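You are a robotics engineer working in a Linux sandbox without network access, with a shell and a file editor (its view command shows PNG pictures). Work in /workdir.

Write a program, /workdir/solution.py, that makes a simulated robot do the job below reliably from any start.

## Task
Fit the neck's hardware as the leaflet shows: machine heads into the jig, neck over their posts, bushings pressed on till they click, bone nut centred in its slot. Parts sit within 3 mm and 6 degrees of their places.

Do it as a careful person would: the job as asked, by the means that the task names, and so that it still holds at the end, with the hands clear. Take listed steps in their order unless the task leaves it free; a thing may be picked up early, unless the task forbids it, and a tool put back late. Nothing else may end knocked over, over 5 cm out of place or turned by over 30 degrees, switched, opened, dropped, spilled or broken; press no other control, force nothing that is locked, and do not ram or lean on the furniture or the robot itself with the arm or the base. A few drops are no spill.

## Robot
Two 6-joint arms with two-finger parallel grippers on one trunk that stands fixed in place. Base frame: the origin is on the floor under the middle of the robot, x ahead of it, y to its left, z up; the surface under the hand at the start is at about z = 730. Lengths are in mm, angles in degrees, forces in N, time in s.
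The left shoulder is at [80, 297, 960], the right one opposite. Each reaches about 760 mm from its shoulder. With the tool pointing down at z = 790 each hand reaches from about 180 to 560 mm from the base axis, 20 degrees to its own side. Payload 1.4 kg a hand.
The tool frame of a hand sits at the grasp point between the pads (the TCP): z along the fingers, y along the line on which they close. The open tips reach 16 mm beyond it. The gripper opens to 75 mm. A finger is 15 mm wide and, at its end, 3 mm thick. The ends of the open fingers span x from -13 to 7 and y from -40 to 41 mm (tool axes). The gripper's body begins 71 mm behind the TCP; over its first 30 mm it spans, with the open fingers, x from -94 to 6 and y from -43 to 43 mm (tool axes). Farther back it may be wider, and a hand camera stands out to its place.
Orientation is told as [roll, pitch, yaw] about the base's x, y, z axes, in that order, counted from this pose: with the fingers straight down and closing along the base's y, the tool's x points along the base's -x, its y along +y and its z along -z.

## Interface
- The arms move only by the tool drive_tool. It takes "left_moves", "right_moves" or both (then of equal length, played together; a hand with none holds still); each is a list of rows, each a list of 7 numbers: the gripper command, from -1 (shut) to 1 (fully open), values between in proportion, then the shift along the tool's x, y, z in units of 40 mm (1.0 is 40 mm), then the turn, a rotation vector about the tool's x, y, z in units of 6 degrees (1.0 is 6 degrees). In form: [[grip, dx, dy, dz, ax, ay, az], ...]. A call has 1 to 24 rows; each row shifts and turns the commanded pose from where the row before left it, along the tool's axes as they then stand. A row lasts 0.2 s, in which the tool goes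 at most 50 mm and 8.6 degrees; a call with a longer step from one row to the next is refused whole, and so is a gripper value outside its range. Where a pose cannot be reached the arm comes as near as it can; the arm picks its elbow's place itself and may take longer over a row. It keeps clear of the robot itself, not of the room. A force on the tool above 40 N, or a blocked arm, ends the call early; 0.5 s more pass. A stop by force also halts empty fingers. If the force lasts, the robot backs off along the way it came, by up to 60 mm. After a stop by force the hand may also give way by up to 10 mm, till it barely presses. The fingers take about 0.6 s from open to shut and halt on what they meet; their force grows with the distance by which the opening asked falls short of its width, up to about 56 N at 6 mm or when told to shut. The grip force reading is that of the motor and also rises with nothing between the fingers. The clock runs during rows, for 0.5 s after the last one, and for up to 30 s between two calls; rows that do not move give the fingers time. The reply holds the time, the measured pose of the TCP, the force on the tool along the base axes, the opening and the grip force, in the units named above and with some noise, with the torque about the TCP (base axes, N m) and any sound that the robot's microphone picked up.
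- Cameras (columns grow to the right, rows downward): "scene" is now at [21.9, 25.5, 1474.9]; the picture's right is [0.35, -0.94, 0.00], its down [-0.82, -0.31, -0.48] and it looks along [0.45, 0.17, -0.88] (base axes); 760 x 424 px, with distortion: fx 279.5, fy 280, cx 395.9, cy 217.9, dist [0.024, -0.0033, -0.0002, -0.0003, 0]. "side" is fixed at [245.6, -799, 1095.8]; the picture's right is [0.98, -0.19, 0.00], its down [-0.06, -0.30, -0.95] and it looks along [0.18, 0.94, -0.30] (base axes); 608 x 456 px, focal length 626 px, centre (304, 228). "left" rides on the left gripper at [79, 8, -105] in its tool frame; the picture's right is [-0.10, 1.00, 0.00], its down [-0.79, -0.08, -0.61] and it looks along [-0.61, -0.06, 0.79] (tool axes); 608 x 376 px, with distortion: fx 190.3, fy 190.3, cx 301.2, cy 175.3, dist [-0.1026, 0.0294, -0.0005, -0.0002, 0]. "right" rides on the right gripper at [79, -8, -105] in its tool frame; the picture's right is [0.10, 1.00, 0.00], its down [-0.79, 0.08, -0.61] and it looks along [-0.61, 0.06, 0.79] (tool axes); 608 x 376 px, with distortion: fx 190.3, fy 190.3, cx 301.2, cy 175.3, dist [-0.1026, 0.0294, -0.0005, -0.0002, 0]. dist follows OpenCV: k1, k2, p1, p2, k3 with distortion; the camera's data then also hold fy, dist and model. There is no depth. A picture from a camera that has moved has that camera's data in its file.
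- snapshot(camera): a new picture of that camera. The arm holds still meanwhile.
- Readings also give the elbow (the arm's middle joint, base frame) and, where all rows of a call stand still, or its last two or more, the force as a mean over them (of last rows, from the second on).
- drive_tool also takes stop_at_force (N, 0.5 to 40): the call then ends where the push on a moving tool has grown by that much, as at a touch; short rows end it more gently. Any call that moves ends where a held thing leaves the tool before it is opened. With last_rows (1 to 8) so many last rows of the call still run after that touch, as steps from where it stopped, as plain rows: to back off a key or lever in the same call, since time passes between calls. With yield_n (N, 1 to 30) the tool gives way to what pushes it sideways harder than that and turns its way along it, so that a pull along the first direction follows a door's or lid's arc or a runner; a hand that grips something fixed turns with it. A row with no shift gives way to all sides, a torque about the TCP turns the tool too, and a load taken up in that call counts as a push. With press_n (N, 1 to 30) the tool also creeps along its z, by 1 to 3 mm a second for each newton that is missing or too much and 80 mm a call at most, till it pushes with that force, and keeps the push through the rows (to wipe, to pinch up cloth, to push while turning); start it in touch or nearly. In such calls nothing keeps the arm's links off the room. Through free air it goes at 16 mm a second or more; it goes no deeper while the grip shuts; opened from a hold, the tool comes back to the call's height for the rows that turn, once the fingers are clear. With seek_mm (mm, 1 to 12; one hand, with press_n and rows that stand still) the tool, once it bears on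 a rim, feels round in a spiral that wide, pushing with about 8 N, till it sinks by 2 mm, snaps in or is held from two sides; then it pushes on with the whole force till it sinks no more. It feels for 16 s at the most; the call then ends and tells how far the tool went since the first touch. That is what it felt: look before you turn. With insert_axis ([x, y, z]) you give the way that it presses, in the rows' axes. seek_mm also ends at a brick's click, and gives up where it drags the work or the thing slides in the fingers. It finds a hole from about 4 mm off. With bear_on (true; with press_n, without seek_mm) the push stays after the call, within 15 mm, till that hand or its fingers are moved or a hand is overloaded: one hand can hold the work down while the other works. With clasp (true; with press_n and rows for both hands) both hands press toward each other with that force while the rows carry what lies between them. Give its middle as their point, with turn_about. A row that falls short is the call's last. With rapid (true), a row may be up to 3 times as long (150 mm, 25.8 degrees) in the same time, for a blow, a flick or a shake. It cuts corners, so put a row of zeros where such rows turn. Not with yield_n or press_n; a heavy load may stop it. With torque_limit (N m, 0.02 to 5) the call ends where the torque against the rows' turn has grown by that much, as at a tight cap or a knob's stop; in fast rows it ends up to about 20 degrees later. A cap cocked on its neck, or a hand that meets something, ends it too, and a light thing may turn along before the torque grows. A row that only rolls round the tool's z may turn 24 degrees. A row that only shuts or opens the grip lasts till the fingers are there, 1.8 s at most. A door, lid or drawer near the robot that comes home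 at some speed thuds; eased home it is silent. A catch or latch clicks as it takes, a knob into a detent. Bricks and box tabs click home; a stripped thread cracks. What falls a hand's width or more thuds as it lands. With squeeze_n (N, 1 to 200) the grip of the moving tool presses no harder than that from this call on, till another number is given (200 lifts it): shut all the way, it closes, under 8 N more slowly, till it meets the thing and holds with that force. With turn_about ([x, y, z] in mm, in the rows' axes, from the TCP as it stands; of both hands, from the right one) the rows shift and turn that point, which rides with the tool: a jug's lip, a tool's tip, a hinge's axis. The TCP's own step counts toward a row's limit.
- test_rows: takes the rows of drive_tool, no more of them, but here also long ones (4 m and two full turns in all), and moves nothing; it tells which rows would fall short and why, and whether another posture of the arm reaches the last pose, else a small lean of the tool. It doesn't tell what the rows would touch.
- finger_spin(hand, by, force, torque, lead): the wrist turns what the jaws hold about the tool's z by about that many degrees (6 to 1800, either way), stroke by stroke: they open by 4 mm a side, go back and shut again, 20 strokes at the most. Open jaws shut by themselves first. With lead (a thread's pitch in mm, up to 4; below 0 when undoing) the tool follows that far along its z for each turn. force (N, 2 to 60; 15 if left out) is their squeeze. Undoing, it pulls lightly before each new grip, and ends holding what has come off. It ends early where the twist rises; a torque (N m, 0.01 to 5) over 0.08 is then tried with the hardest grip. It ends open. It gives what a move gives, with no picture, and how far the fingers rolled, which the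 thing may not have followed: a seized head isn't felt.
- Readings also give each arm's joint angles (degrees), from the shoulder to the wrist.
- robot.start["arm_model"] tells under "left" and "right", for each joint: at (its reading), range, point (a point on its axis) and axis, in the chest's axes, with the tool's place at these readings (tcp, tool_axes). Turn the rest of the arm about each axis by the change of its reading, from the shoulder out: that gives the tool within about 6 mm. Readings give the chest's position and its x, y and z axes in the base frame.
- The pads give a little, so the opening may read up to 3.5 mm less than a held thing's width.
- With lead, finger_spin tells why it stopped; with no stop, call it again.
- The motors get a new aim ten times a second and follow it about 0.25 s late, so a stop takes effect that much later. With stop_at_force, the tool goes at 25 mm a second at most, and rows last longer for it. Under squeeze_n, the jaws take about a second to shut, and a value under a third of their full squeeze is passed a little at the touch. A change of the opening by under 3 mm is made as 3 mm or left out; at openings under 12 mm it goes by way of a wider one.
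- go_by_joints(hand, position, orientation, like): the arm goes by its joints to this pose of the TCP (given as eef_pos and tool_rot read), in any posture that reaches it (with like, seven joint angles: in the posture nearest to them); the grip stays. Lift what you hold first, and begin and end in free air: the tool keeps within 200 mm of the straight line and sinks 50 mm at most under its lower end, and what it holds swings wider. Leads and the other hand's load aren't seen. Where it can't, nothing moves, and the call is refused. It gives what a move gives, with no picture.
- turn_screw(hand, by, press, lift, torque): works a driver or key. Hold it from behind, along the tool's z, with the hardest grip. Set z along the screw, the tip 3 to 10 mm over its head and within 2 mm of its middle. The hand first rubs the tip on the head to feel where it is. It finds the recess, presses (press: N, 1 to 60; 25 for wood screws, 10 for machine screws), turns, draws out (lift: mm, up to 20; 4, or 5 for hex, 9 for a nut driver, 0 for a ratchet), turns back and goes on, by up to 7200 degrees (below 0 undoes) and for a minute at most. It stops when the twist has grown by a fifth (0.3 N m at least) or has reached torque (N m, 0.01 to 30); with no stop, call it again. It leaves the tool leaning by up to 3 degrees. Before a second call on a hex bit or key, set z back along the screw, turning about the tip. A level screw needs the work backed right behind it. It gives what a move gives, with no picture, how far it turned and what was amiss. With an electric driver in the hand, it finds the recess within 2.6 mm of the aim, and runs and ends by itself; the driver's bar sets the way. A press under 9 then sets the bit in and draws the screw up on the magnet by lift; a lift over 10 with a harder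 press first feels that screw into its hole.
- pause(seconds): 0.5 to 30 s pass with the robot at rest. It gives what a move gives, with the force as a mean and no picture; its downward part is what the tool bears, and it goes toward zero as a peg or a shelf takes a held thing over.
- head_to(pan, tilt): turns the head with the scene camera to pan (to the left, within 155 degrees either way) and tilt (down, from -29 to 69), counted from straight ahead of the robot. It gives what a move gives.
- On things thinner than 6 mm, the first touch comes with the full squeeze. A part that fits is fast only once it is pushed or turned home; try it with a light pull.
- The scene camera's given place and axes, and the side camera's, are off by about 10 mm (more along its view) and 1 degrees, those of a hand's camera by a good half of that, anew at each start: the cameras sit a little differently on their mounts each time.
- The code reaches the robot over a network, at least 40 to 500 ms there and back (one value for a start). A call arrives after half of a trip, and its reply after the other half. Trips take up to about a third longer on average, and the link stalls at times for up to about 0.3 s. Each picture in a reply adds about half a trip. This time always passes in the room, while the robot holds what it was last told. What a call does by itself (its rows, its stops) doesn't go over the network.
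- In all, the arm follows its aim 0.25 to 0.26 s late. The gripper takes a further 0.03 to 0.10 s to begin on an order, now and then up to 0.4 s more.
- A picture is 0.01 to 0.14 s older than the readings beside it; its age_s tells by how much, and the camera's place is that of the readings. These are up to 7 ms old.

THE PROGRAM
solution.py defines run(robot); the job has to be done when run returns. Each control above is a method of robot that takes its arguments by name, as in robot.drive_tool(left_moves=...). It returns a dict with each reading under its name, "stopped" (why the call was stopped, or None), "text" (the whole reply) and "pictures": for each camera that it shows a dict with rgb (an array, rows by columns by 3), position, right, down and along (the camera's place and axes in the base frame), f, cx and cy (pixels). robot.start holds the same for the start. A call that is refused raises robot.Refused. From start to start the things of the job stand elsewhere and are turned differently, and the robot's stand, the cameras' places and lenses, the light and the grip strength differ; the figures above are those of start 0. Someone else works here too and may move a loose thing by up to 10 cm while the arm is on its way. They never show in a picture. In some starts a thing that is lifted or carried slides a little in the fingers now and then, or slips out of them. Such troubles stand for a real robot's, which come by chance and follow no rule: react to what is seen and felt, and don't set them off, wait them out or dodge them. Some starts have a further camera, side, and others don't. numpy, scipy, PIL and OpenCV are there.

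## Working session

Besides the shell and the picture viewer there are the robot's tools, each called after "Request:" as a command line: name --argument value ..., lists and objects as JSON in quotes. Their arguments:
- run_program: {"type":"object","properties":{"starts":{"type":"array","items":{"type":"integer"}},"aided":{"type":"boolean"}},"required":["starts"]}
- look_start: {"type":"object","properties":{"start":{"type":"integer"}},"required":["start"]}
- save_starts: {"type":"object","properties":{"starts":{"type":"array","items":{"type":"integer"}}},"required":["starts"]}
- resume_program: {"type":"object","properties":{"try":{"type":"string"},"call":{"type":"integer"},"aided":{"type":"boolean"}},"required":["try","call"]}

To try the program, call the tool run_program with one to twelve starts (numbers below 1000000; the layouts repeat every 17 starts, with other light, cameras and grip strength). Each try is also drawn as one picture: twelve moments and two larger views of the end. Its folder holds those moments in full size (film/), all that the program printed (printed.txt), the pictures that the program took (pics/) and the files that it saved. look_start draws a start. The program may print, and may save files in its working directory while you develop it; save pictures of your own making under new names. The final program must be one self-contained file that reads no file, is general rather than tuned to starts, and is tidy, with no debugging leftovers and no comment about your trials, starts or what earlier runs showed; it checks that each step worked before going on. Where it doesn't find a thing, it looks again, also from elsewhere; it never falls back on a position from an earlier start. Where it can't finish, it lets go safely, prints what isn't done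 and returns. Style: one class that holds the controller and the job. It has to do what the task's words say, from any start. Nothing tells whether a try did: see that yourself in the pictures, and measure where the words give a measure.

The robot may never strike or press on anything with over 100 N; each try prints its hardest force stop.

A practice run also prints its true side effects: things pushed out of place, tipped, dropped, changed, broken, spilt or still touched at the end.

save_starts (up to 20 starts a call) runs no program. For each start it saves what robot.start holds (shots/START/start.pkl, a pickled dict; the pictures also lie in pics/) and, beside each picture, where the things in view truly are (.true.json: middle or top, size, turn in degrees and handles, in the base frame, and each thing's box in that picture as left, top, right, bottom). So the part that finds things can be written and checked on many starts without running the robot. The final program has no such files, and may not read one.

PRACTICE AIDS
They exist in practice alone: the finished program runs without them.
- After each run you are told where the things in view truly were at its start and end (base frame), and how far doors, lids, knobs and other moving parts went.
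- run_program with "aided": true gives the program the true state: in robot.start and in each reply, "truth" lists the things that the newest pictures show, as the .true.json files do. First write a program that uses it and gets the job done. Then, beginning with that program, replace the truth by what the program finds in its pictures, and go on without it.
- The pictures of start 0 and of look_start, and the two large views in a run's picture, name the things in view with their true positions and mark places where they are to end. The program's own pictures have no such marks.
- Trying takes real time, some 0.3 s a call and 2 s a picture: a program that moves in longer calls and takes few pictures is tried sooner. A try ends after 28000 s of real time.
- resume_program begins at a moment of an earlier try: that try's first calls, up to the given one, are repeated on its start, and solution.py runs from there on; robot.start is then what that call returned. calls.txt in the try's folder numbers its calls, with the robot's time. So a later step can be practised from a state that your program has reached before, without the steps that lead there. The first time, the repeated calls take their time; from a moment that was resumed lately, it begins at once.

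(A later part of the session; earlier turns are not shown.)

Request:
run_program --starts '[171,172,173,174,175,176,177,178,179,180,181,182]'

```text
start 171: the program ran to its end; ended at 1271 s after 605 calls; force stops 0; side effects: none; picture: runs/064_start171/film.png
truly, at the start (base frame, mm): maple guitar neck middle [376.0, 147.0, 765.0], turned -90.0 degrees; treble machine head middle [487.0, 79.0, 757.0], turned -60.0 degrees; treble machine head middle [470.0, 26.0, 757.0], turned -95.0 degrees; treble machine head middle [470.0, -29.0, 757.0], turned -88.0 degrees; bass machine head middle [470.0, -80.0, 757.0], turned -86.0 degrees; bass machine head middle [470.0, -135.0, 757.0], turned -95.0 degrees; bass machine head middle [388.0, -233.0, 753.0], turned 150.0 degrees; bone string nut middle [473.0, 270.0, 752.0], turned -90.0 degrees; brass bushing middle [452.0, 212.0, 752.0], turned 90.0 degrees; brass bushing middle [452.0, 172.0, 752.0], turned 90.0 degrees; brass bushing middle [452.0, 132.0, 752.0], turned 90.0 degrees; brass bushing middle [494.0, 172.0, 752.0], turned 90.0 degrees; brass bushing middle [494.0, 132.0, 752.0], turned 90.0 degrees; green job board middle [494.0, 150.0, 741.0], turned -90.0 degrees; headstock jig middle [590.0, 156.0, 758.0], turned -90.0 degrees
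truly, at the end (base frame, mm): maple guitar neck middle [572.0, 145.0, 777.0], turned -92.0 degrees; treble machine head middle [523.0, -133.0, 772.0], turned -92.0 degrees; treble machine head middle [526.0, -59.0, 772.0], turned -92.0 degrees; treble machine head middle [524.0, -96.0, 772.0], turned -92.0 degrees; bass machine head middle [598.0, -99.0, 772.0], turned -93.0 degrees; bass machine head middle [600.0, -62.0, 772.0], turned -93.0 degrees; bass machine head middle [597.0, -136.0, 772.0], turned -93.0 degrees; bone string nut middle [564.0, -3.0, 789.0], turned -92.0 degrees; brass bushing middle [540.0, -94.0, 778.0], turned 50.0 degrees; brass bushing middle [539.0, -131.0, 778.0], turned 34.0 degrees; brass bushing middle [582.0, -96.0, 778.0], turned 74.0 degrees; brass bushing middle [542.0, -57.0, 778.0], turned 82.0 degrees; brass bushing middle [581.0, -133.0, 778.0], turned 34.0 degrees; brass bushing middle [584.0, -59.0, 778.0], turned 85.0 degrees; yellow power plug middle [593.0, -399.0, 736.0], turned 92.0 degrees; white power plug middle [632.0, -364.0, 736.0], turned 91.0 degrees
truly, parts that move: mailer right front ear turns from 90 (shut) to 0 (open) degrees: -0 at the start, -0 to -0 on the way, -0 at the end; mailer front wall turns from 90 (shut) to 0 (open) degrees: 0 at the start, 0 to 0 on the way, 0 at the end

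start 172: the program ran to its end; ended at 1420 s after 646 calls; force stops 0; side effects: none; picture: runs/064_start172/film.png
truly, at the start (base frame, mm): maple guitar neck middle [376.0, 147.0, 765.0], turned -90.0 degrees; treble machine head middle [470.0, 77.0, 757.0], turned -86.0 degrees; treble machine head middle [470.0, 26.0, 757.0], turned -95.0 degrees; treble machine head middle [470.0, -29.0, 757.0], turned -88.0 degrees; bass machine head middle [470.0, -80.0, 757.0], turned -86.0 degrees; bass machine head middle [476.0, -172.0, 757.0], turned -81.0 degrees; bass machine head middle [380.0, -220.0, 757.0], turned 105.0 degrees; bone string nut middle [473.0, 270.0, 752.0], turned -90.0 degrees; brass bushing middle [452.0, 212.0, 752.0], turned 90.0 degrees; brass bushing middle [452.0, 172.0, 752.0], turned 90.0 degrees; brass bushing middle [452.0, 132.0, 752.0], turned 90.0 degrees; brass bushing middle [494.0, 212.0, 752.0], turned 90.0 degrees; brass bushing middle [494.0, 172.0, 752.0], turned 90.0 degrees; brass bushing middle [494.0, 132.0, 752.0], turned 90.0 degrees; green job board middle [494.0, 150.0, 741.0], turned -90.0 degrees; headstock jig middle [590.0, 156.0, 758.0], turned -90.0 degrees
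truly, at the end (base frame, mm): maple guitar neck middle [572.0, 145.0, 777.0], turned -93.0 degrees; treble machine head middle [522.0, -95.0, 772.0], turned -93.0 degrees; treble machine head middle [524.0, -58.0, 772.0], turned -93.0 degrees; treble machine head middle [520.0, -132.0, 772.0], turned -93.0 degrees; bass machine head middle [598.0, -62.0, 772.0], turned -93.0 degrees; bass machine head middle [596.0, -99.0, 772.0], turned -93.0 degrees; bass machine head middle [594.0, -136.0, 772.0], turned -93.0 degrees; bone string nut middle [564.0, -3.0, 789.0], turned -93.0 degrees; brass bushing middle [540.0, -57.0, 778.0], turned 48.0 degrees; brass bushing middle [538.0, -94.0, 778.0], turned 48.0 degrees; brass bushing middle [582.0, -59.0, 778.0], turned 78.0 degrees; brass bushing middle [536.0, -131.0, 778.0], turned 48.0 degrees; brass bushing middle [578.0, -133.0, 778.0], turned 37.0 degrees; brass bushing middle [580.0, -96.0, 778.0], turned 47.0 degrees; yellow power plug middle [593.0, -399.0, 736.0], turned 92.0 degrees; white power plug middle [632.0, -364.0, 736.0], turned 91.0 degrees

start 173: the program ran to its end; ended at 1473 s after 588 calls; force stops 0; side effects: none; picture: runs/064_start173/film.png
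truly, at the start (base frame, mm): maple guitar neck middle [376.0, 197.0, 765.0], turned -90.0 degrees; treble machine head middle [470.0, 127.0, 757.0], turned -86.0 degrees; treble machine head middle [470.0, 76.0, 757.0], turned -95.0 degrees; treble machine head middle [489.0, -23.0, 757.0], turned 127.0 degrees; bass machine head middle [397.0, -163.0, 757.0], turned -9.0 degrees; bass machine head middle [482.0, -108.0, 757.0], turned 173.0 degrees; bass machine head middle [458.0, -187.0, 748.0], turned -86.0 degrees; bone string nut middle [473.0, 320.0, 752.0], turned -90.0 degrees; brass bushing middle [452.0, 262.0, 752.0], turned 90.0 degrees; brass bushing middle [452.0, 222.0, 752.0], turned 90.0 degrees; brass bushing middle [452.0, 182.0, 752.0], turned 90.0 degrees; brass bushing middle [494.0, 262.0, 752.0], turned 90.0 degrees; brass bushing middle [494.0, 222.0, 752.0], turned 90.0 degrees; brass bushing middle [494.0, 182.0, 752.0], turned 90.0 degrees; green job board middle [494.0, 200.0, 741.0], turned -90.0 degrees; headstock jig middle [590.0, 206.0, 758.0], turned -90.0 degrees
truly, at the end (base frame, mm): maple guitar neck middle [563.0, 191.0, 777.0], turned -94.0 degrees; treble machine head middle [512.0, -48.0, 772.0], turned -93.0 degrees; treble machine head middle [514.0, -12.0, 772.0], turned -93.0 degrees; treble machine head middle [509.0, -85.0, 772.0], turned -94.0 degrees; bass machine head middle [583.0, -90.0, 772.0], turned -93.0 degrees; bass machine head middle [585.0, -53.0, 772.0], turned -93.0 degrees; bass machine head middle [588.0, -16.0, 772.0], turned -93.0 degrees; bone string nut middle [554.0, 44.0, 789.0], turned -94.0 degrees; brass bushing middle [525.0, -84.0, 778.0], turned 27.0 degrees; brass bushing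 middle [528.0, -47.0, 778.0], turned 75.0 degrees; brass bushing middle [569.0, -50.0, 778.0], turned 46.0 degrees; brass bushing middle [530.0, -10.0, 778.0], turned 56.0 degrees; brass bushing middle [567.0, -86.0, 778.0], turned 48.0 degrees; brass bushing middle [572.0, -13.0, 778.0], turned 77.0 degrees; yellow power plug middle [593.0, -349.0, 736.0], turned 92.0 degrees; green job board middle [494.0, 200.0, 741.0], turned -90.0 degrees

start 174: the program ran to its end; ended at 1529 s after 594 calls; force stops 0; side effects: none; picture: runs/064_start174/film.png
truly, at the start (base frame, mm): maple guitar neck middle [376.0, 147.0, 765.0], turned -90.0 degrees; treble machine head middle [470.0, 77.0, 757.0], turned -86.0 degrees; treble machine head middle [470.0, 26.0, 757.0], turned -95.0 degrees; treble machine head middle [470.0, -29.0, 757.0], turned -88.0 degrees; bass machine head middle [470.0, -80.0, 757.0], turned -86.0 degrees; bass machine head middle [392.0, -227.0, 754.0], turned 45.0 degrees; bass machine head middle [481.0, -233.0, 752.0], turned 41.0 degrees; bone string nut middle [473.0, 270.0, 752.0], turned -90.0 degrees; brass bushing middle [452.0, 212.0, 752.0], turned 90.0 degrees; brass bushing middle [452.0, 172.0, 752.0], turned 90.0 degrees; brass bushing middle [452.0, 132.0, 752.0], turned 90.0 degrees; brass bushing middle [494.0, 212.0, 752.0], turned 90.0 degrees; brass bushing middle [494.0, 172.0, 752.0], turned 90.0 degrees; brass bushing middle [494.0, 132.0, 752.0], turned 90.0 degrees; green job board middle [494.0, 150.0, 741.0], turned -90.0 degrees
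truly, at the end (base frame, mm): maple guitar neck middle [576.0, 145.0, 777.0], turned -92.0 degrees; treble machine head middle [532.0, -59.0, 772.0], turned -93.0 degrees; treble machine head middle [531.0, -96.0, 772.0], turned -92.0 degrees; treble machine head middle [529.0, -133.0, 772.0], turned -92.0 degrees; bass machine head middle [606.0, -61.0, 772.0], turned -92.0 degrees; bass machine head middle [603.0, -136.0, 772.0], turned -92.0 degrees; bass machine head middle [605.0, -98.0, 772.0], turned -92.0 degrees; bone string nut middle [473.0, 270.0, 752.0], turned -90.0 degrees; brass bushing middle [452.0, 212.0, 752.0], turned 90.0 degrees; brass bushing middle [452.0, 172.0, 752.0], turned 90.0 degrees; brass bushing middle [588.0, -133.0, 778.0], turned 54.0 degrees; brass bushing middle [494.0, 212.0, 752.0], turned 90.0 degrees; brass bushing middle [589.0, -96.0, 779.0], turned 50.0 degrees; brass bushing middle [590.0, -59.0, 778.0], turned 74.0 degrees; yellow power plug middle [593.0, -399.0, 736.0], turned 92.0 degrees; white power plug middle [632.0, -364.0, 736.0], turned 91.0 degrees
Giving up: a bushing is not to be found
Not done: a bushing is not fitted.
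Not done: a bushing is not fitted.
Not done: a bushing is not fitted.
Not done: a bushing is not fitted.
Not done: a nut is not fitted.

start 175: the program ran to its end; ended at 915 s after 486 calls; force stops 0; side effects: none; picture: runs/064_start175/film.png
truly, at the start (base frame, mm): maple guitar neck middle [326.0, 97.0, 765.0], turned -90.0 degrees; treble machine head middle [420.0, 27.0, 757.0], turned -86.0 degrees; treble machine head middle [420.0, -24.0, 757.0], turned -95.0 degrees; treble machine head middle [420.0, -79.0, 757.0], turned -88.0 degrees; bass machine head middle [420.0, -130.0, 757.0], turned -86.0 degrees; bass machine head middle [420.0, -186.0, 757.0], turned -95.0 degrees; bass machine head middle [416.0, -267.0, 757.0], turned 98.0 degrees; bone string nut middle [423.0, 220.0, 752.0], turned -90.0 degrees; brass bushing middle [402.0, 162.0, 752.0], turned 90.0 degrees; brass bushing middle [402.0, 122.0, 752.0], turned 90.0 degrees; brass bushing middle [402.0, 82.0, 752.0], turned 90.0 degrees; brass bushing middle [444.0, 162.0, 752.0], turned 90.0 degrees; brass bushing middle [444.0, 122.0, 752.0], turned 90.0 degrees; brass bushing middle [444.0, 82.0, 752.0], turned 90.0 degrees; green job board middle [444.0, 100.0, 741.0], turned -90.0 degrees; headstock jig middle [540.0, 106.0, 758.0], turned -90.0 degrees
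truly, at the end (base frame, mm): maple guitar neck middle [540.0, 97.0, 777.0], turned -90.0 degrees; treble machine head middle [503.0, -145.0, 772.0], turned -90.0 degrees; treble machine head middle [503.0, -182.0, 772.0], turned -90.0 degrees; treble machine head middle [503.0, -108.0, 772.0], turned -91.0 degrees; bass machine head middle [577.0, -108.0, 772.0], turned -91.0 degrees; bass machine head middle [577.0, -145.0, 772.0], turned -90.0 degrees; bass machine head middle [577.0, -182.0, 772.0], turned -90.0 degrees; bone string nut middle [540.0, -51.0, 789.0], turned -90.0 degrees; brass bushing middle [519.0, -106.0, 778.0], turned 54.0 degrees; brass bushing middle [519.0, -180.0, 778.0], turned 60.0 degrees; brass bushing middle [561.0, -180.0, 778.0], turned 61.0 degrees; brass bushing middle [519.0, -143.0, 778.0], turned 36.0 degrees; brass bushing middle [561.0, -106.0, 778.0], turned 61.0 degrees; brass bushing middle [561.0, -143.0, 778.0], turned 56.0 degrees; yellow power plug middle [543.0, -449.0, 736.0], turned 92.0 degrees; white power plug middle [582.0, -414.0, 736.0], turned 91.0 degrees

start 176: the program ran to its end; ended at 1019 s after 522 calls; force stops 0; side effects: none; picture: runs/064_start176/film.png
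truly, at the start (base frame, mm): maple guitar neck middle [326.0, 97.0, 765.0], turned -90.0 degrees; treble machine head middle [420.0, 27.0, 757.0], turned -86.0 degrees; treble machine head middle [420.0, -24.0, 757.0], turned -95.0 degrees; treble machine head middle [420.0, -79.0, 757.0], turned -88.0 degrees; bass machine head middle [420.0, -130.0, 757.0], turned -86.0 degrees; bass machine head middle [420.0, -185.0, 757.0], turned -95.0 degrees; bass machine head middle [373.0, -285.0, 753.0], turned 171.0 degrees; bone string nut middle [423.0, 220.0, 752.0], turned -90.0 degrees; brass bushing middle [402.0, 162.0, 752.0], turned 90.0 degrees; brass bushing middle [402.0, 122.0, 752.0], turned 90.0 degrees; brass bushing middle [402.0, 82.0, 752.0], turned 90.0 degrees; brass bushing middle [444.0, 162.0, 752.0], turned 90.0 degrees; brass bushing middle [444.0, 122.0, 752.0], turned 90.0 degrees; brass bushing middle [444.0, 82.0, 752.0], turned 90.0 degrees; green job board middle [444.0, 100.0, 741.0], turned -90.0 degrees; headstock jig middle [540.0, 106.0, 758.0], turned -90.0 degrees
truly, at the end (base frame, mm): maple guitar neck middle [540.0, 97.0, 777.0], turned -90.0 degrees; treble machine head middle [504.0, -108.0, 772.0], turned -90.0 degrees; treble machine head middle [504.0, -182.0, 772.0], turned -89.0 degrees; treble machine head middle [503.0, -145.0, 772.0], turned -90.0 degrees; bass machine head middle [578.0, -108.0, 772.0], turned -91.0 degrees; bass machine head middle [578.0, -145.0, 772.0], turned -91.0 degrees; bass machine head middle [578.0, -182.0, 772.0], turned -90.0 degrees; bone string nut middle [541.0, -51.0, 789.0], turned -90.0 degrees; brass bushing middle [519.0, -106.0, 778.0], turned 54.0 degrees; brass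 bushing middle [520.0, -180.0, 778.0], turned 58.0 degrees; brass bushing middle [562.0, -143.0, 778.0], turned 57.0 degrees; brass bushing middle [520.0, -143.0, 778.0], turned 37.0 degrees; brass bushing middle [562.0, -180.0, 778.0], turned 61.0 degrees; brass bushing middle [561.0, -106.0, 778.0], turned 60.0 degrees; yellow power plug middle [543.0, -449.0, 736.0], turned 92.0 degrees; white power plug middle [582.0, -414.0, 736.0], turned 91.0 degrees

start 177: the program ran to its end; ended at 1522 s after 746 calls; force stops 0; side effects: none; picture: runs/064_start177/film.png
truly, at the start (base frame, mm): maple guitar neck middle [426.0, 197.0, 765.0], turned -90.0 degrees; treble machine head middle [498.0, 133.0, 757.0], turned 166.0 degrees; treble machine head middle [520.0, 76.0, 757.0], turned -95.0 degrees; treble machine head middle [537.0, 17.0, 757.0], turned -79.0 degrees; bass machine head middle [520.0, -30.0, 757.0], turned -86.0 degrees; bass machine head middle [447.0, -193.0, 748.0], turned -116.0 degrees; bass machine head middle [520.0, -136.0, 757.0], turned -88.0 degrees; bone string nut middle [523.0, 320.0, 752.0], turned -90.0 degrees; brass bushing middle [502.0, 262.0, 752.0], turned 90.0 degrees; brass bushing middle [502.0, 222.0, 752.0], turned 90.0 degrees; brass bushing middle [502.0, 182.0, 752.0], turned 90.0 degrees; brass bushing middle [544.0, 262.0, 752.0], turned 90.0 degrees; brass bushing middle [544.0, 222.0, 752.0], turned 90.0 degrees; brass bushing middle [544.0, 182.0, 752.0], turned 90.0 degrees; green job board middle [544.0, 200.0, 741.0], turned -90.0 degrees; headstock jig middle [640.0, 206.0, 758.0], turned -90.0 degrees
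truly, at the end (base frame, mm): maple guitar neck middle [615.0, 190.0, 777.0], turned -94.0 degrees; treble machine head middle [561.0, -86.0, 772.0], turned -93.0 degrees; treble machine head middle [566.0, -13.0, 772.0], turned -93.0 degrees; treble machine head middle [563.0, -49.0, 772.0], turned -93.0 degrees; bass machine head middle [635.0, -91.0, 772.0], turned -93.0 degrees; bass machine head middle [637.0, -54.0, 772.0], turned -94.0 degrees; bass machine head middle [639.0, -17.0, 772.0], turned -93.0 degrees; bone string nut middle [606.0, 42.0, 789.0], turned -93.0 degrees; brass bushing middle [582.0, -11.0, 778.0], turned 58.0 degrees; brass bushing middle [579.0, -48.0, 778.0], turned 45.0 degrees; brass bushing middle [619.0, -88.0, 778.0], turned 64.0 degrees; brass bushing middle [577.0, -85.0, 778.0], turned 46.0 degrees; brass bushing middle [624.0, -14.0, 778.0], turned 57.0 degrees; brass bushing middle [621.0, -51.0, 778.0], turned 46.0 degrees; green job board middle [544.0, 200.0, 741.0], turned -90.0 degrees; yellow power plug middle [643.0, -349.0, 736.0], turned 92.0 degrees
truly, parts that move: mailer right front ear turns from 90 (shut) to 0 (open) degrees: -0 at the start, -0 to -0 on the way, -0 at the end

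start 178: the program ran to its end; ended at 1767 s after 907 calls; force stops 1, the hardest at 40 N; side effects: none; picture: runs/064_start178/film.png
truly, at the start (base frame, mm): maple guitar neck middle [426.0, 247.0, 765.0], turned -90.0 degrees; treble machine head middle [507.0, 181.0, 757.0], turned 125.0 degrees; treble machine head middle [520.0, 126.0, 757.0], turned -95.0 degrees; treble machine head middle [547.0, 57.0, 757.0], turned -134.0 degrees; bass machine head middle [435.0, -141.0, 752.0], turned -145.0 degrees; bass machine head middle [505.0, -41.0, 757.0], turned -29.0 degrees; bass machine head middle [502.0, -115.0, 757.0], turned -135.0 degrees; bone string nut middle [523.0, 370.0, 752.0], turned -90.0 degrees; brass bushing middle [502.0, 312.0, 752.0], turned 90.0 degrees; brass bushing middle [502.0, 272.0, 752.0], turned 90.0 degrees; brass bushing middle [502.0, 232.0, 752.0], turned 90.0 degrees; brass bushing middle [544.0, 312.0, 752.0], turned 90.0 degrees; brass bushing middle [544.0, 272.0, 752.0], turned 90.0 degrees; brass bushing middle [544.0, 232.0, 752.0], turned 90.0 degrees; green job board middle [544.0, 250.0, 741.0], turned -90.0 degrees; headstock jig middle [640.0, 256.0, 758.0], turned -90.0 degrees
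truly, at the end (base frame, mm): maple guitar neck middle [614.0, 246.0, 777.0], turned -94.0 degrees; treble machine head middle [557.0, -30.0, 772.0], turned -94.0 degrees; treble machine head middle [562.0, 44.0, 772.0], turned -94.0 degrees; treble machine head middle [559.0, 7.0, 772.0], turned -94.0 degrees; bass machine head middle [633.0, 2.0, 772.0], turned -94.0 degrees; bass machine head middle [630.0, -35.0, 772.0], turned -94.0 degrees; bass machine head middle [636.0, 39.0, 772.0], turned -94.0 degrees; bone string nut middle [498.0, 367.0, 741.0], turned -10.0 degrees; brass bushing middle [502.0, 312.0, 752.0], turned 90.0 degrees; brass bushing middle [617.0, 5.0, 778.0], turned 35.0 degrees; brass bushing middle [410.0, 280.0, 744.0], turned 66.0 degrees; brass bushing middle [544.0, 313.0, 752.0], turned 88.0 degrees; brass bushing middle [439.0, 279.0, 744.0], turned 113.0 degrees; brass bushing middle [620.0, 42.0, 778.0], turned 95.0 degrees; green job board middle [544.0, 250.0, 741.0], turned -90.0 degrees; headstock jig middle [613.0, 255.0, 758.0], turned -94.0 degrees
truly, parts that move: mailer right inner wall turns from 90 (shut) to 0 (open) degrees: -0 at the start, -0 to -0 on the way, -0 at the end
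Giving up: the left arm was stopped: None
While clearing away: the left arm was stopped: None
Not done: a bushing is not fitted.
Not done: a bushing is not fitted.
Not done: a bushing is not fitted.
Not done: a bushing is not fitted.
Not done: a nut is not fitted.

start 179: the program ran to its end; ended at 978 s after 484 calls; force stops 0; side effects: none; picture: runs/064_start179/film.png
truly, at the start (base frame, mm): maple guitar neck middle [276.0, 97.0, 765.0], turned -90.0 degrees; treble machine head middle [370.0, 27.0, 757.0], turned -86.0 degrees; treble machine head middle [370.0, -24.0, 757.0], turned -95.0 degrees; treble machine head middle [370.0, -79.0, 757.0], turned -88.0 degrees; bass machine head middle [375.0, -135.0, 757.0], turned 138.0 degrees; bass machine head middle [280.0, -285.0, 753.0], turned 172.0 degrees; bass machine head middle [357.0, -235.0, 757.0], turned -74.0 degrees; bone string nut middle [373.0, 220.0, 752.0], turned -90.0 degrees; brass bushing middle [352.0, 162.0, 752.0], turned 90.0 degrees; brass bushing middle [352.0, 122.0, 752.0], turned 90.0 degrees; brass bushing middle [352.0, 82.0, 752.0], turned 90.0 degrees; brass bushing middle [394.0, 162.0, 752.0], turned 90.0 degrees; brass bushing middle [394.0, 122.0, 752.0], turned 90.0 degrees; brass bushing middle [394.0, 82.0, 752.0], turned 90.0 degrees; green job board middle [394.0, 100.0, 741.0], turned -90.0 degrees; headstock jig middle [490.0, 106.0, 758.0], turned -90.0 degrees
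truly, at the end (base frame, mm): maple guitar neck middle [490.0, 97.0, 777.0], turned -90.0 degrees; treble machine head middle [454.0, -145.0, 772.0], turned -90.0 degrees; treble machine head middle [454.0, -182.0, 772.0], turned -90.0 degrees; treble machine head middle [454.0, -108.0, 772.0], turned -89.0 degrees; bass machine head middle [528.0, -182.0, 772.0], turned -90.0 degrees; bass machine head middle [528.0, -145.0, 772.0], turned -90.0 degrees; bass machine head middle [528.0, -108.0, 772.0], turned -91.0 degrees; bone string nut middle [490.0, -51.0, 789.0], turned -90.0 degrees; brass bushing middle [470.0, -106.0, 778.0], turned 56.0 degrees; brass bushing middle [470.0, -143.0, 778.0], turned 42.0 degrees; brass bushing middle [512.0, -143.0, 778.0], turned 61.0 degrees; brass bushing middle [470.0, -180.0, 778.0], turned 42.0 degrees; brass bushing middle [512.0, -106.0, 778.0], turned 60.0 degrees; brass bushing middle [512.0, -180.0, 778.0], turned 60.0 degrees; yellow power plug middle [493.0, -449.0, 736.0], turned 92.0 degrees; white power plug middle [532.0, -414.0, 736.0], turned 91.0 degrees

start 180: the program ran to its end; ended at 1079 s after 543 calls; force stops 0; side effects: none; picture: runs/064_start180/film.png
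truly, at the start (base frame, mm): maple guitar neck middle [326.0, 147.0, 765.0], turned -90.0 degrees; treble machine head middle [420.0, 77.0, 757.0], turned -86.0 degrees; treble machine head middle [420.0, 26.0, 757.0], turned -95.0 degrees; treble machine head middle [420.0, -29.0, 757.0], turned -88.0 degrees; bass machine head middle [420.0, -80.0, 757.0], turned -86.0 degrees; bass machine head middle [420.0, -135.0, 757.0], turned -95.0 degrees; bass machine head middle [377.0, -218.0, 757.0], turned 83.0 degrees; bone string nut middle [423.0, 270.0, 752.0], turned -90.0 degrees; brass bushing middle [402.0, 212.0, 752.0], turned 90.0 degrees; brass bushing middle [402.0, 172.0, 752.0], turned 90.0 degrees; brass bushing middle [402.0, 132.0, 752.0], turned 90.0 degrees; brass bushing middle [444.0, 212.0, 752.0], turned 90.0 degrees; brass bushing middle [444.0, 172.0, 752.0], turned 90.0 degrees; brass bushing middle [444.0, 132.0, 752.0], turned 90.0 degrees; green job board middle [444.0, 150.0, 741.0], turned -90.0 degrees; headstock jig middle [540.0, 156.0, 758.0], turned -90.0 degrees
truly, at the end (base frame, mm): maple guitar neck middle [540.0, 147.0, 777.0], turned -90.0 degrees; treble machine head middle [504.0, -59.0, 772.0], turned -89.0 degrees; treble machine head middle [504.0, -132.0, 772.0], turned -90.0 degrees; treble machine head middle [504.0, -95.0, 772.0], turned -90.0 degrees; bass machine head middle [578.0, -58.0, 772.0], turned -90.0 degrees; bass machine head middle [578.0, -95.0, 772.0], turned -89.0 degrees; bass machine head middle [578.0, -132.0, 772.0], turned -90.0 degrees; bone string nut middle [541.0, -1.0, 789.0], turned -90.0 degrees; brass bushing middle [520.0, -93.0, 778.0], turned 35.0 degrees; brass bushing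 middle [520.0, -130.0, 778.0], turned 37.0 degrees; brass bushing middle [562.0, -56.0, 778.0], turned 77.0 degrees; brass bushing middle [520.0, -56.0, 778.0], turned 50.0 degrees; brass bushing middle [562.0, -93.0, 778.0], turned 37.0 degrees; brass bushing middle [562.0, -130.0, 778.0], turned 61.0 degrees; yellow power plug middle [543.0, -399.0, 736.0], turned 92.0 degrees; green job board middle [444.0, 150.0, 741.0], turned -90.0 degrees

start 181: the program ran to its end; ended at 1214 s after 632 calls; force stops 0; side effects: none; picture: runs/064_start181/film.png
truly, at the start (base frame, mm): maple guitar neck middle [326.0, 97.0, 765.0], turned -90.0 degrees; treble machine head middle [435.0, 45.0, 757.0], turned 80.0 degrees; treble machine head middle [420.0, -24.0, 757.0], turned -95.0 degrees; treble machine head middle [408.0, -75.0, 757.0], turned 86.0 degrees; bass machine head middle [420.0, -130.0, 757.0], turned -86.0 degrees; bass machine head middle [420.0, -186.0, 757.0], turned -95.0 degrees; bass machine head middle [336.0, -268.0, 757.0], turned 104.0 degrees; bone string nut middle [423.0, 220.0, 752.0], turned -90.0 degrees; brass bushing middle [402.0, 162.0, 752.0], turned 90.0 degrees; brass bushing middle [402.0, 122.0, 752.0], turned 90.0 degrees; brass bushing middle [402.0, 82.0, 752.0], turned 90.0 degrees; brass bushing middle [444.0, 162.0, 752.0], turned 90.0 degrees; brass bushing middle [444.0, 122.0, 752.0], turned 90.0 degrees; brass bushing middle [444.0, 82.0, 752.0], turned 90.0 degrees; green job board middle [444.0, 100.0, 741.0], turned -90.0 degrees; headstock jig middle [540.0, 106.0, 758.0], turned -90.0 degrees
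truly, at the end (base frame, mm): maple guitar neck middle [541.0, 97.0, 777.0], turned -90.0 degrees; treble machine head middle [504.0, -145.0, 772.0], turned -90.0 degrees; treble machine head middle [504.0, -108.0, 772.0], turned -90.0 degrees; treble machine head middle [504.0, -182.0, 772.0], turned -90.0 degrees; bass machine head middle [578.0, -108.0, 772.0], turned -90.0 degrees; bass machine head middle [578.0, -145.0, 772.0], turned -90.0 degrees; bass machine head middle [578.0, -182.0, 772.0], turned -90.0 degrees; bone string nut middle [540.0, -51.0, 789.0], turned -90.0 degrees; brass bushing middle [520.0, -143.0, 778.0], turned 61.0 degrees; brass bushing middle [520.0, -180.0, 778.0], turned 60.0 degrees; brass bushing middle [562.0, -180.0, 778.0], turned 59.0 degrees; brass bushing middle [520.0, -106.0, 778.0], turned 36.0 degrees; brass bushing middle [562.0, -143.0, 778.0], turned 61.0 degrees; brass bushing middle [562.0, -106.0, 778.0], turned 62.0 degrees; yellow power plug middle [543.0, -449.0, 736.0], turned 92.0 degrees; white power plug middle [582.0, -414.0, 736.0], turned 91.0 degrees

start 182: the program ran to its end; ended at 1029 s after 503 calls; force stops 0; side effects: none; picture: runs/064_start182/film.png
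truly, at the start (base frame, mm): maple guitar neck middle [276.0, 247.0, 765.0], turned -90.0 degrees; treble machine head middle [370.0, 177.0, 757.0], turned -86.0 degrees; treble machine head middle [370.0, 126.0, 757.0], turned -95.0 degrees; treble machine head middle [401.0, 35.0, 757.0], turned -144.0 degrees; bass machine head middle [388.0, -39.0, 757.0], turned -122.0 degrees; bass machine head middle [381.0, -141.0, 752.0], turned -176.0 degrees; bass machine head middle [285.0, -96.0, 757.0], turned -90.0 degrees; bone string nut middle [373.0, 370.0, 752.0], turned -90.0 degrees; brass bushing middle [352.0, 312.0, 752.0], turned 90.0 degrees; brass bushing middle [352.0, 272.0, 752.0], turned 90.0 degrees; brass bushing middle [352.0, 232.0, 752.0], turned 90.0 degrees; brass bushing middle [394.0, 312.0, 752.0], turned 90.0 degrees; brass bushing middle [394.0, 272.0, 752.0], turned 90.0 degrees; brass bushing middle [394.0, 232.0, 752.0], turned 90.0 degrees; green job board middle [394.0, 250.0, 741.0], turned -90.0 degrees; headstock jig middle [490.0, 256.0, 758.0], turned -90.0 degrees
truly, at the end (base frame, mm): maple guitar neck middle [491.0, 246.0, 777.0], turned -90.0 degrees; treble machine head middle [454.0, 41.0, 772.0], turned -90.0 degrees; treble machine head middle [454.0, 4.0, 772.0], turned -90.0 degrees; treble machine head middle [454.0, -33.0, 772.0], turned -90.0 degrees; bass machine head middle [528.0, 4.0, 772.0], turned -90.0 degrees; bass machine head middle [528.0, -33.0, 772.0], turned -90.0 degrees; bass machine head middle [528.0, 41.0, 772.0], turned -90.0 degrees; bone string nut middle [492.0, 98.0, 789.0], turned -90.0 degrees; brass bushing middle [470.0, -31.0, 778.0], turned 45.0 degrees; brass bushing middle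 [470.0, 6.0, 778.0], turned 58.0 degrees; brass bushing middle [512.0, -31.0, 778.0], turned 80.0 degrees; brass bushing middle [470.0, 43.0, 778.0], turned 59.0 degrees; brass bushing middle [512.0, 43.0, 778.0], turned 57.0 degrees; brass bushing middle [512.0, 6.0, 778.0], turned 79.0 degrees; green job board middle [394.0, 250.0, 741.0], turned -90.0 degrees; yellow power lead middle [493.0, -545.0, 732.0]
```

View /workdir/runs/064_start174/film.png

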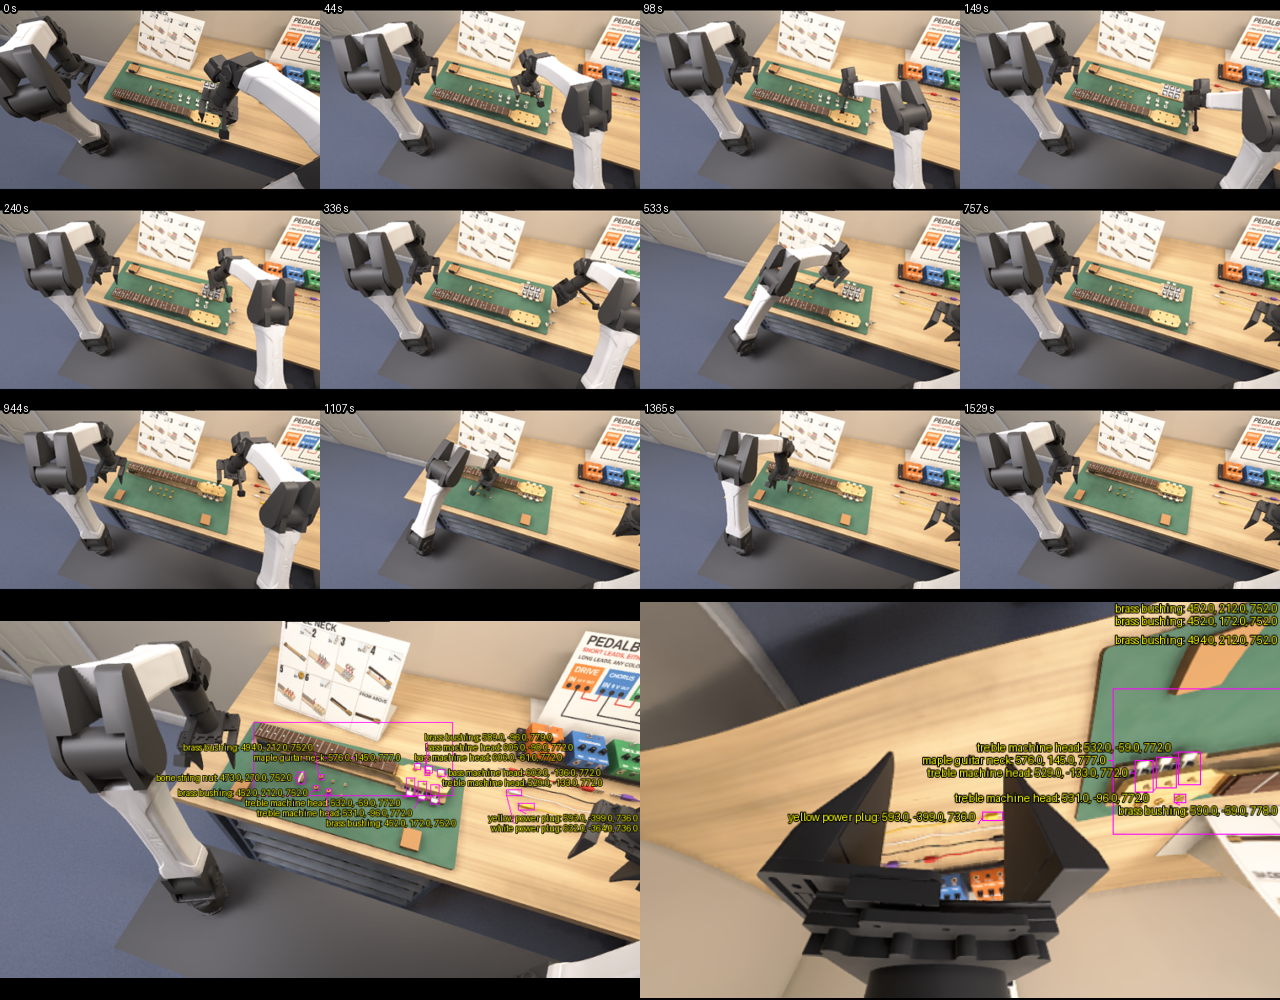

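View /workdir/runs/064_start178/film.png

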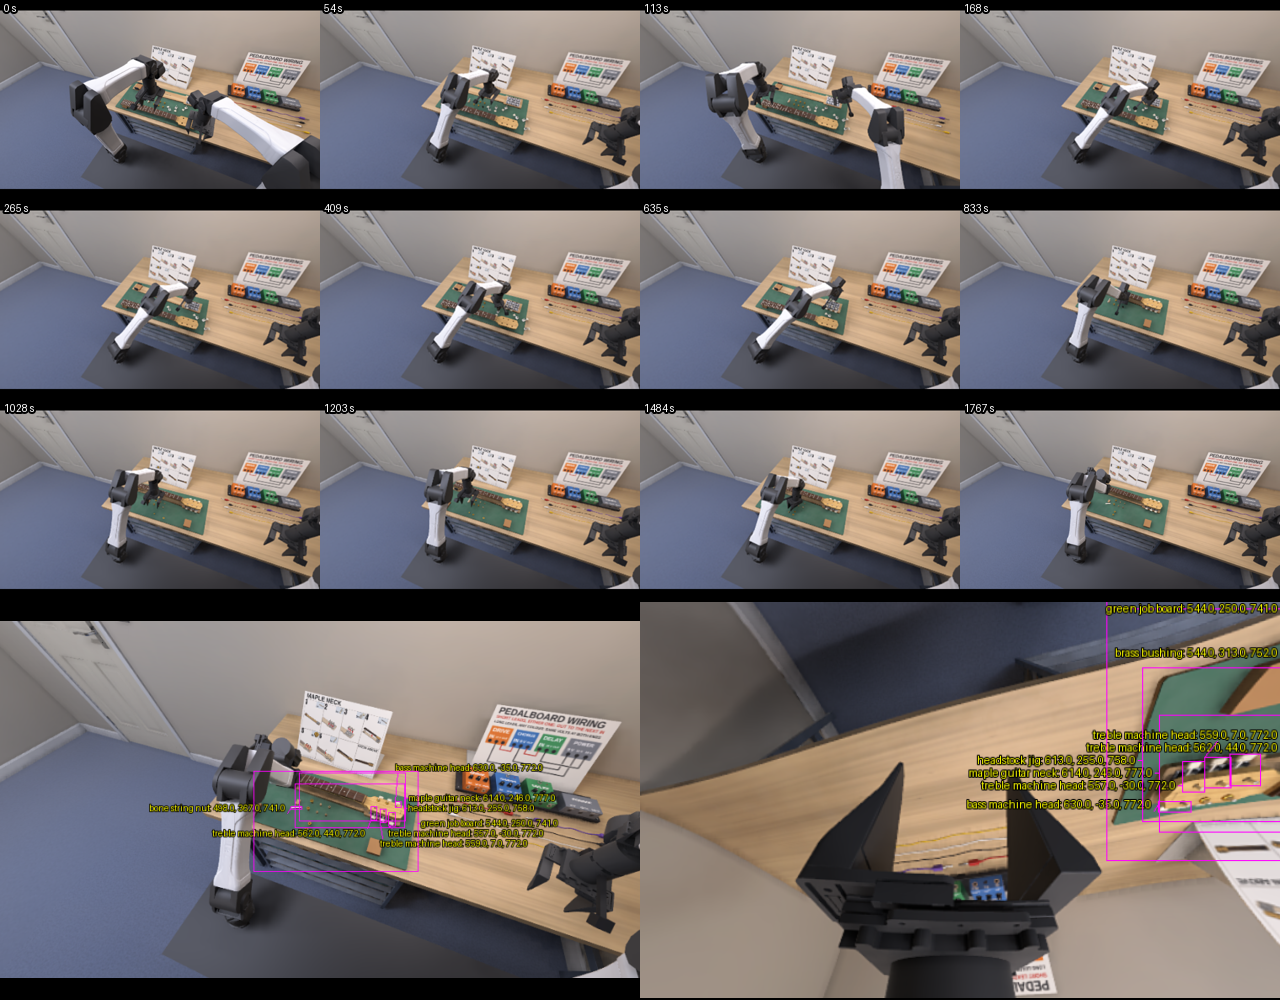

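```bash
cd /workdir; cat src/e_motion.py; cat /tmp/ev.py; for s in 174 178; do grep -c . runs/064_start$s/calls.txt; grep go_by runs/064_start$s/calls.txt | cut -c1-60 | tr '\n' ';'; ls runs/064_start$s/pics | wc -l; done; head -5 runs/064_start178/calls.txt | cut -c1-300
```

```text
    # ---- the arms: readings and kinematics

    def pose_read(self, hand):
        axes = Rotation.from_euler("xyz", self.reply[hand.name + "_tool_rot"], degrees=True).as_matrix()
        return pose(self.reply[hand.name + "_eef_pos"], axes @ attitude(0, 0))

    def joints_read(self, hand):
        """The joint readings, refined by the finer reading of the tool's place."""
        q = np.array(self.reply[hand.name + "_joint angles"])[JOINTS] * DEG
        place, jacobian = self.nominal_tool(hand, q)
        weigh = 0.035 * DEG / spread(0.1, 0.1)
        rows, error = jacobian * weigh[:, None], gap(self.pose_read(hand), place) * weigh
        return q + np.linalg.solve(rows.T @ rows + np.eye(6), rows.T @ error)

    def opening(self, hand):
        return self.reply[hand.name + "_gripper_width"]

    @staticmethod
    def nominal_tool(hand, q):
        """The tool's pose as the robot reads it at these joint angles, and its Jacobian."""
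        place, ways, pivots = pose(q[..., :3] * 0), [], []
        for axis, pivot, angle in zip(hand.axes, hand.pivots, np.moveaxis(q - hand.zero, -1, 0)):
            ways.append(place[..., :3, :3] @ axis)
            pivots.append(carry(place, pivot))
            axes = turn(angle[..., None] * axis)
            place = place @ pose(pivot - axes @ pivot, axes)
        place = place @ hand.home
        columns = np.concatenate([np.cross(ways, place[..., :3, 3] - pivots), ways], -1)
        return place, np.moveaxis(columns, 0, -1)

    def true_tool(self, hand, q):
        """The tool's pose with the arm's errors, its Jacobian, and the terms of the joints' errors."""
        levers = self.nominal_tool(hand, q)[1][..., 2, :] / 400
        terms = np.stack([np.ones_like(q), q - EASY_POSTURE, levers], -2)
        place, jacobian = self.nominal_tool(hand, q + (terms * hand.errors[12:].reshape(3, 6)).sum(-2))
        place = twist(hand.errors[6:12]) @ place
        place = pose(place[..., :3, 3] + hand.errors[:3], turn(hand.errors[3:6]) @ place[..., :3, :3])
        return place, jacobian, terms

    def solve(self, hand, goal, q=None):
        """Joint angles for poses, well inside their limits, and by how much they miss them."""
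        if q is None:
            way = goal[..., :3, 3] - hand.pivots[0]
            q = np.zeros(goal.shape[:-2] + (6,)) + EASY_POSTURE
            heading = np.arctan2(way[..., 1], way[..., 0])
            q[..., 0] = heading * hand.axes[0, 2]
            q[..., 5] = wrap(heading / DEG - yaw_of(goal) + 180) * DEG * hand.axes[0, 2]
        low, high = (hand.limits + np.array([5, -5]) * DEG).T
        low[2] = STRAIGHTEST_ELBOW
        weigh = spread(1, 200 / DEG)
        q = np.clip(q, low, high)
        for _ in range(8):
            place, jacobian, _ = self.true_tool(hand, q)
            error, rows = (gap(goal, place) * weigh)[..., None], jacobian * weigh[:, None]
            miss = np.linalg.norm(error[..., 0], axis=-1)
            if miss.max() < 0.02:
                break
            step, free = np.zeros(q.shape), np.ones(q.shape)
            for _ in range(2):
                part = rows * free[..., None, :]
                normal = part.swapaxes(-1, -2) @ part + np.eye(6) * (1 + 20 * miss[..., None, None])
                step += np.linalg.solve(normal, part.swapaxes(-1, -2) @ (error - rows @ step[..., None]))[..., 0]
                free = (q + step > low) & (q + step < high)
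                step = np.clip(step, low - q, high - q)
            q = q + step / np.maximum(1, np.abs(step).max(-1, keepdims=True) / 0.7)
        return q, miss

    def point_jacobian(self, hand, point):
        """How a point of the tool moves and turns with the joints."""
        place, jacobian, _ = self.true_tool(hand, hand.q)
        return adjoint(pose(-place[:3, :3] @ point)) @ jacobian

    def lead_terms(self, hand, q, way):
        """A joint's command has to lead it by these terms times the unknowns in hand.lead.

        They stand for each joint's offset, an offset of the aim, the load, and each joint's friction."""
        jacobian = self.nominal_tool(hand, q)[1]
        friction = FRICTION + FRICTION_BY_REACH * np.abs(jacobian[2])
        return np.c_[np.eye(6), np.linalg.inv(jacobian)[:, :3], jacobian[2] / STIFFNESS,
                     np.diag(way * friction)]

    def lead(self, hand, q, way=0.0):
        """The command that leaves the arm at q, after its joints have moved this way."""
        return q + self.lead_terms(hand, q, way) @ hand.lead

    # ---- the arms: moving

    def take(self, reply):
        """Takes in new readings. What is known of an arm's local errors fades as it moves."""
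        self.reply = reply
        self.click_heard |= any(line.startswith("heard") and ("snap" in line or "click" in line)
                                for line in reply["text"].splitlines())
        for hand in self.hands:
            before, hand.q = hand.q, self.joints_read(hand)
            travel = np.linalg.norm((hand.q - before) * [450, 450, 350, 240, 240, 100])
            if travel < 0.5:
                continue
            keep, local = np.exp(-(travel + 3) / 100), slice(hand.slot.start, hand.slot.start + 6)
            hand.errors[:6] *= keep
            self.cover[local] *= keep
            self.cover[:, local] *= keep
            self.cover[local, local] += np.diag(WANDER ** 2 * (1 - keep ** 2))
            hand.lead_cover += np.diag(LEAD_DRIFT ** 2 * travel / 300)

    def rows_to(self, hand, goal, aim, longest=1.0):
        """Rows of drive_tool from one commanded pose to another."""
        whole = untwist(invert(aim) @ goal)
        count = 1 + int(max(np.linalg.norm(whole[:3]) / 48, np.linalg.norm(whole[3:]) / 8.3 / DEG) / longest)
        rows = []
        for left in range(count, 0, -1):
            step = untwist(invert(aim) @ goal) / left
            aim = aim @ twist(step)
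            rows.append([hand.grip] + (step / spread(40, 6)).tolist())
        return rows

    def command(self, hand, path, rapid=False):
        """Plays joint commands, about one a row. Tells whether all of them ran."""
        rows = []
        for goal in self.nominal_tool(hand, np.clip(path, *hand.limits.T))[0]:
            rows += self.rows_to(hand, goal, hand.aim, 3 if rapid else 1)
            hand.aim = goal
        for first in range(0, len(rows), 24):
            self.take(self.robot.drive_tool(rapid=rapid, **{hand.name + "_moves": rows[first:first + 24]}))
            if self.reply["stopped"] or "out of reach" in self.reply["text"]:
                self.take_aim(hand)
                return False
        return True

    def take_aim(self, hand):
        """Sets the commanded pose to the present one, so that it is known again."""
        hand.aim = self.pose_read(hand)
        try:
            self.take(self.robot.go_by_joints(hand=hand.name, position=self.reply[hand.name + "_eef_pos"],
                                              orientation=self.reply[hand.name + "_tool_rot"]))
        except self.robot.Refused:
            hand.lead_cover[6:9, 6:9] += np.eye(3) * 3.0 ** 2

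    def follow(self, hand, path, in_free_air=True):
        """Goes through joint postures and ends at rest. Learns from where the arm ends."""
        commands, way, run, last = [], np.zeros(6), np.zeros(6), hand.q
        for q in path:
            change = np.where(np.abs(q - last) > 0.12 * DEG, q - last, 0)
            run = np.where(change * way < 0, 0, run) + np.abs(change)
            way, last = np.where(change != 0, np.sign(change), way), last + change
            commands.append(self.lead(hand, q, way))
        if not self.command(hand, commands + commands[-1:] * 3 + [self.lead(hand, path[-1])]) and in_free_air:
            raise RuntimeError("the %s arm was stopped: %s" % (hand.name, self.reply["stopped"]))
        short, terms = path[-1] - hand.q, self.lead_terms(hand, path[-1], way)
        moved = (run > 0.8 * DEG) & (np.abs(short) < 2.5 * DEG) & in_free_air
        noise = (np.eye(6) * (0.14 * DEG) ** 2 + terms[:, 6:9] @ terms[:, 6:9].T * 0.7 ** 2)[moved][:, moved]
        link = hand.lead_cover @ terms[moved].T
        gain = link @ np.linalg.inv(terms[moved] @ link + noise)
        hand.lead += gain @ short[moved]
        hand.lead_cover -= gain @ link.T

    def line(self, hand, q, goal, step):
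        """Joint postures along a straight way from a posture to a pose, slower at the ends."""
        start, end = self.true_tool(hand, q)[0], self.solve(hand, goal)[0]
        way = gap(self.true_tool(hand, end)[0], start)
        count = 2 + int(max(np.linalg.norm(way[:3]) / step, np.abs(end - q).max() / (0.25 * step * DEG)))
        share = (1 - np.cos(np.arange(1, count + 1) / count * np.pi))[:, None] / 2
        guess = q + (end - q) * share
        axes = (turn(way[3:] * share) @ start[:3, :3] if np.abs(end - q)[5] < 60 * DEG
                else self.true_tool(hand, guess)[0][:, :3, :3])
        return list(self.solve(hand, pose(start[:3, 3] + way[:3] * share, axes), guess)[0][:-1]) + [end]

    def move(self, hand, *goals, step=25.0):
        path = [hand.q]
        for goal in goals:
            path += self.line(hand, path[-1], goal, step)
        self.follow(hand, path[1:])

    def rise(self, hand, height):
        self.move(hand, flat(z=height) @ self.place(hand), step=6.0)

    def travel(self, hand, goal):
        """Goes to a pose, high enough to pass over everything on the board."""
        stops = [self.place(hand), goal]
        if np.abs(gap(*stops)[[0, 1, 5]] / [30, 30, 0.3]).max() < 1:
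            return self.move(hand, goal, step=15.0)
        lacks = [self.place(self.board)[2, 3] + TRAVEL_HEIGHT - stop[2, 3] for stop in stops]
        return self.move(hand, *[flat(z=lack) @ stop for lack, stop in zip(lacks, stops) if lack > 3], goal)

    def park(self, hand):
        goal = pose(hand.pivots[0] * [0, 1.4, 1] + [330, 0, 10], attitude(hand.pivots[0][1] / 15, 0))
        if np.linalg.norm(gap(goal, self.place(hand))[:3]) > 40:
            self.travel(hand, goal)

    def over(self, hand, goal, height):
        """The pose from which the shoulder alone lowers the hand by this much to a goal."""
        q = self.solve(hand, goal)[0]
        q[1] += height / self.true_tool(hand, q)[1][2, 1]
        return self.true_tool(hand, q)[0]

    def steer(self, hand, goal, point):
        """Turns of the shoulder and the wrist that give a point of the tool its place and yaw in a goal."""
        now, used, change = self.place(hand), [1, 3, 4, 5], np.zeros(6)
        jacobian = self.point_jacobian(hand, point)[[0, 1, 2, 5]]
        error = gap(goal @ pose(point), now @ pose(point))[[0, 1, 2, 5]]
        for _ in range(3):
            change[used] += np.linalg.solve(jacobian[:, used], error)
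            error = gap(goal @ pose(point), self.true_tool(hand, hand.q + change)[0] @ pose(point))[[0, 1, 2, 5]]
        return change

    def trim(self, hand, goal, point, tolerance):
        """Nudges the wrist till the shoulder's arc leads a point of the tool to its goal.

        Tells how far off it was at first, in mm."""
        offs = []
        for _ in range(8):
            change = self.steer(hand, goal, point) * [0, 0, 0, 1, 1, 1]
            effect = np.linalg.norm(self.point_jacobian(hand, point)[:2], axis=0)
            off = np.abs(change) * np.maximum(effect, 30)
            offs.append(np.linalg.norm(off))
            if off.max() < tolerance:
                break
            way, before = np.sign(change) * (off > 0.7 * tolerance), hand.q
            side = (way > 0).astype(int), np.arange(6)
            kick = way * (hand.kick[side] + np.minimum(np.abs(change), 2 * DEG) / KICK_YIELD)
            if not self.command(hand, self.lead(hand, hand.q) + np.outer([1, 0, 0], kick)):
                raise RuntimeError("the %s wrist was stopped" % hand.name)
            short = way * (np.clip(change, -2 * DEG, 2 * DEG) - (hand.q - before))
            share = 0.6 / (1 + np.abs(change) / (0.5 * DEG))
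            hand.kick[side] = np.clip(hand.kick[side] + share * short / KICK_YIELD, 0.5 * DEG, 2.5 * DEG)
        if offs[-1] > 5:
            raise RuntimeError("the %s wrist does not follow" % hand.name)
        return offs[0]

    def lower(self, hand, goal, point, beyond=0.0, in_free_air=True):
        """Lowers a point of the tool to its height in a goal by the shoulder, then straight on down."""
        change = self.steer(hand, goal, point) * [0, 1, 0, 0, 0, 0]
        count = 2 + int(abs(change[1]) / (0.4 * DEG))
        path = [hand.q + change * share for share in np.arange(1, count + 1) / count]
        if beyond:
            path += self.line(hand, path[-1], flat(z=-beyond) @ self.true_tool(hand, path[-1])[0], 4.0)
        self.follow(hand, path, in_free_air)

    def push(self, hand, point, force):
        """Presses straight down with a point of the tool, so briefly that the arm does not count as blocked."""
        strain = -force * self.point_jacobian(hand, point)[2] / STIFFNESS
        rest = self.lead(hand, hand.q)
        strain += self.lead(hand, hand.q, np.sign(strain) * np.minimum(np.abs(strain) / DEG, 1)) - rest
        self.command(hand, rest + np.outer([0.2, 0.4, 0.6, 1, 1, 0.6, 0.3, 0, 0], strain), rapid=True)

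    def set_fingers(self, hand, opening):
        hand.grip = float(np.clip(opening / 37.5 - 1, -1, 1))
        self.take(self.robot.drive_tool(**{hand.name + "_moves": [[hand.grip] + [0.0] * 6] * 3}))

import sys,glob,cv2,numpy as np
def around(run,call,before=1,after=2):
    L=[l.split() for l in open(f'/workdir/runs/{run}/calls.txt')]
    snaps=[int(l[0]) for l in L if l[3]=='snapshot']
    F=sorted(f for f in glob.glob(f'/workdir/runs/{run}/pics/*.png') if '/000_' not in f)
    assert len(F)==len(snaps),(len(F),len(snaps))
    k=sum(s<call for s in snaps);out=[]
    for i in range(k-before,k+after):
        im=cv2.imread(F[i]);im=cv2.resize(im[20:300,80:530],(450,280));cv2.putText(im,f'{run[4:]} call {snaps[i]} {F[i].split("/")[-1]}',(3,14),0,.5,(0,255,255),1);out.append(im)
    return np.hstack(out)
ev=[a.split(':') for a in sys.argv[2:]]
cv2.imwrite(sys.argv[1],np.vstack([around(r,int(c)) for r,c in ev]))
594
1 1.4 s go_by_joints;2 2.5 s go_by_joints;432 1169.5 s go_by_joints;463 1241.4 s go_by_joints;324
906
1 1.2 s go_by_joints;2 2.2 s go_by_joints;841 1646.3 s go_by_joints;854 1673.2 s go_by_joints;859 1687.6 s go_by_joints;862 1692.8 s go_by_joints;865 1697.3 s go_by_joints;868 1702.9 s go_by_joints;871 1708.6 s go_by_joints;874 1714.1 s go_by_joints;877 1718.8 s go_by_joints;880 1724.1 s go_by_joints;883 1729.6 s go_by_joints;886 1733.8 s go_by_joints;889 1738.1 s go_by_joints;892 1743.5 s go_by_joints;895 1749.1 s go_by_joints;898 1754.5 s go_by_joints;901 1759.8 s go_by_joints;904 1765.3 s go_by_joints;906 1767.1 s go_by_joints;438
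1 1.2 s go_by_joints
2 2.2 s go_by_joints
3 5.7 s drive_tool
4 10.7 s drive_tool
5 10.8 s snapshot
```

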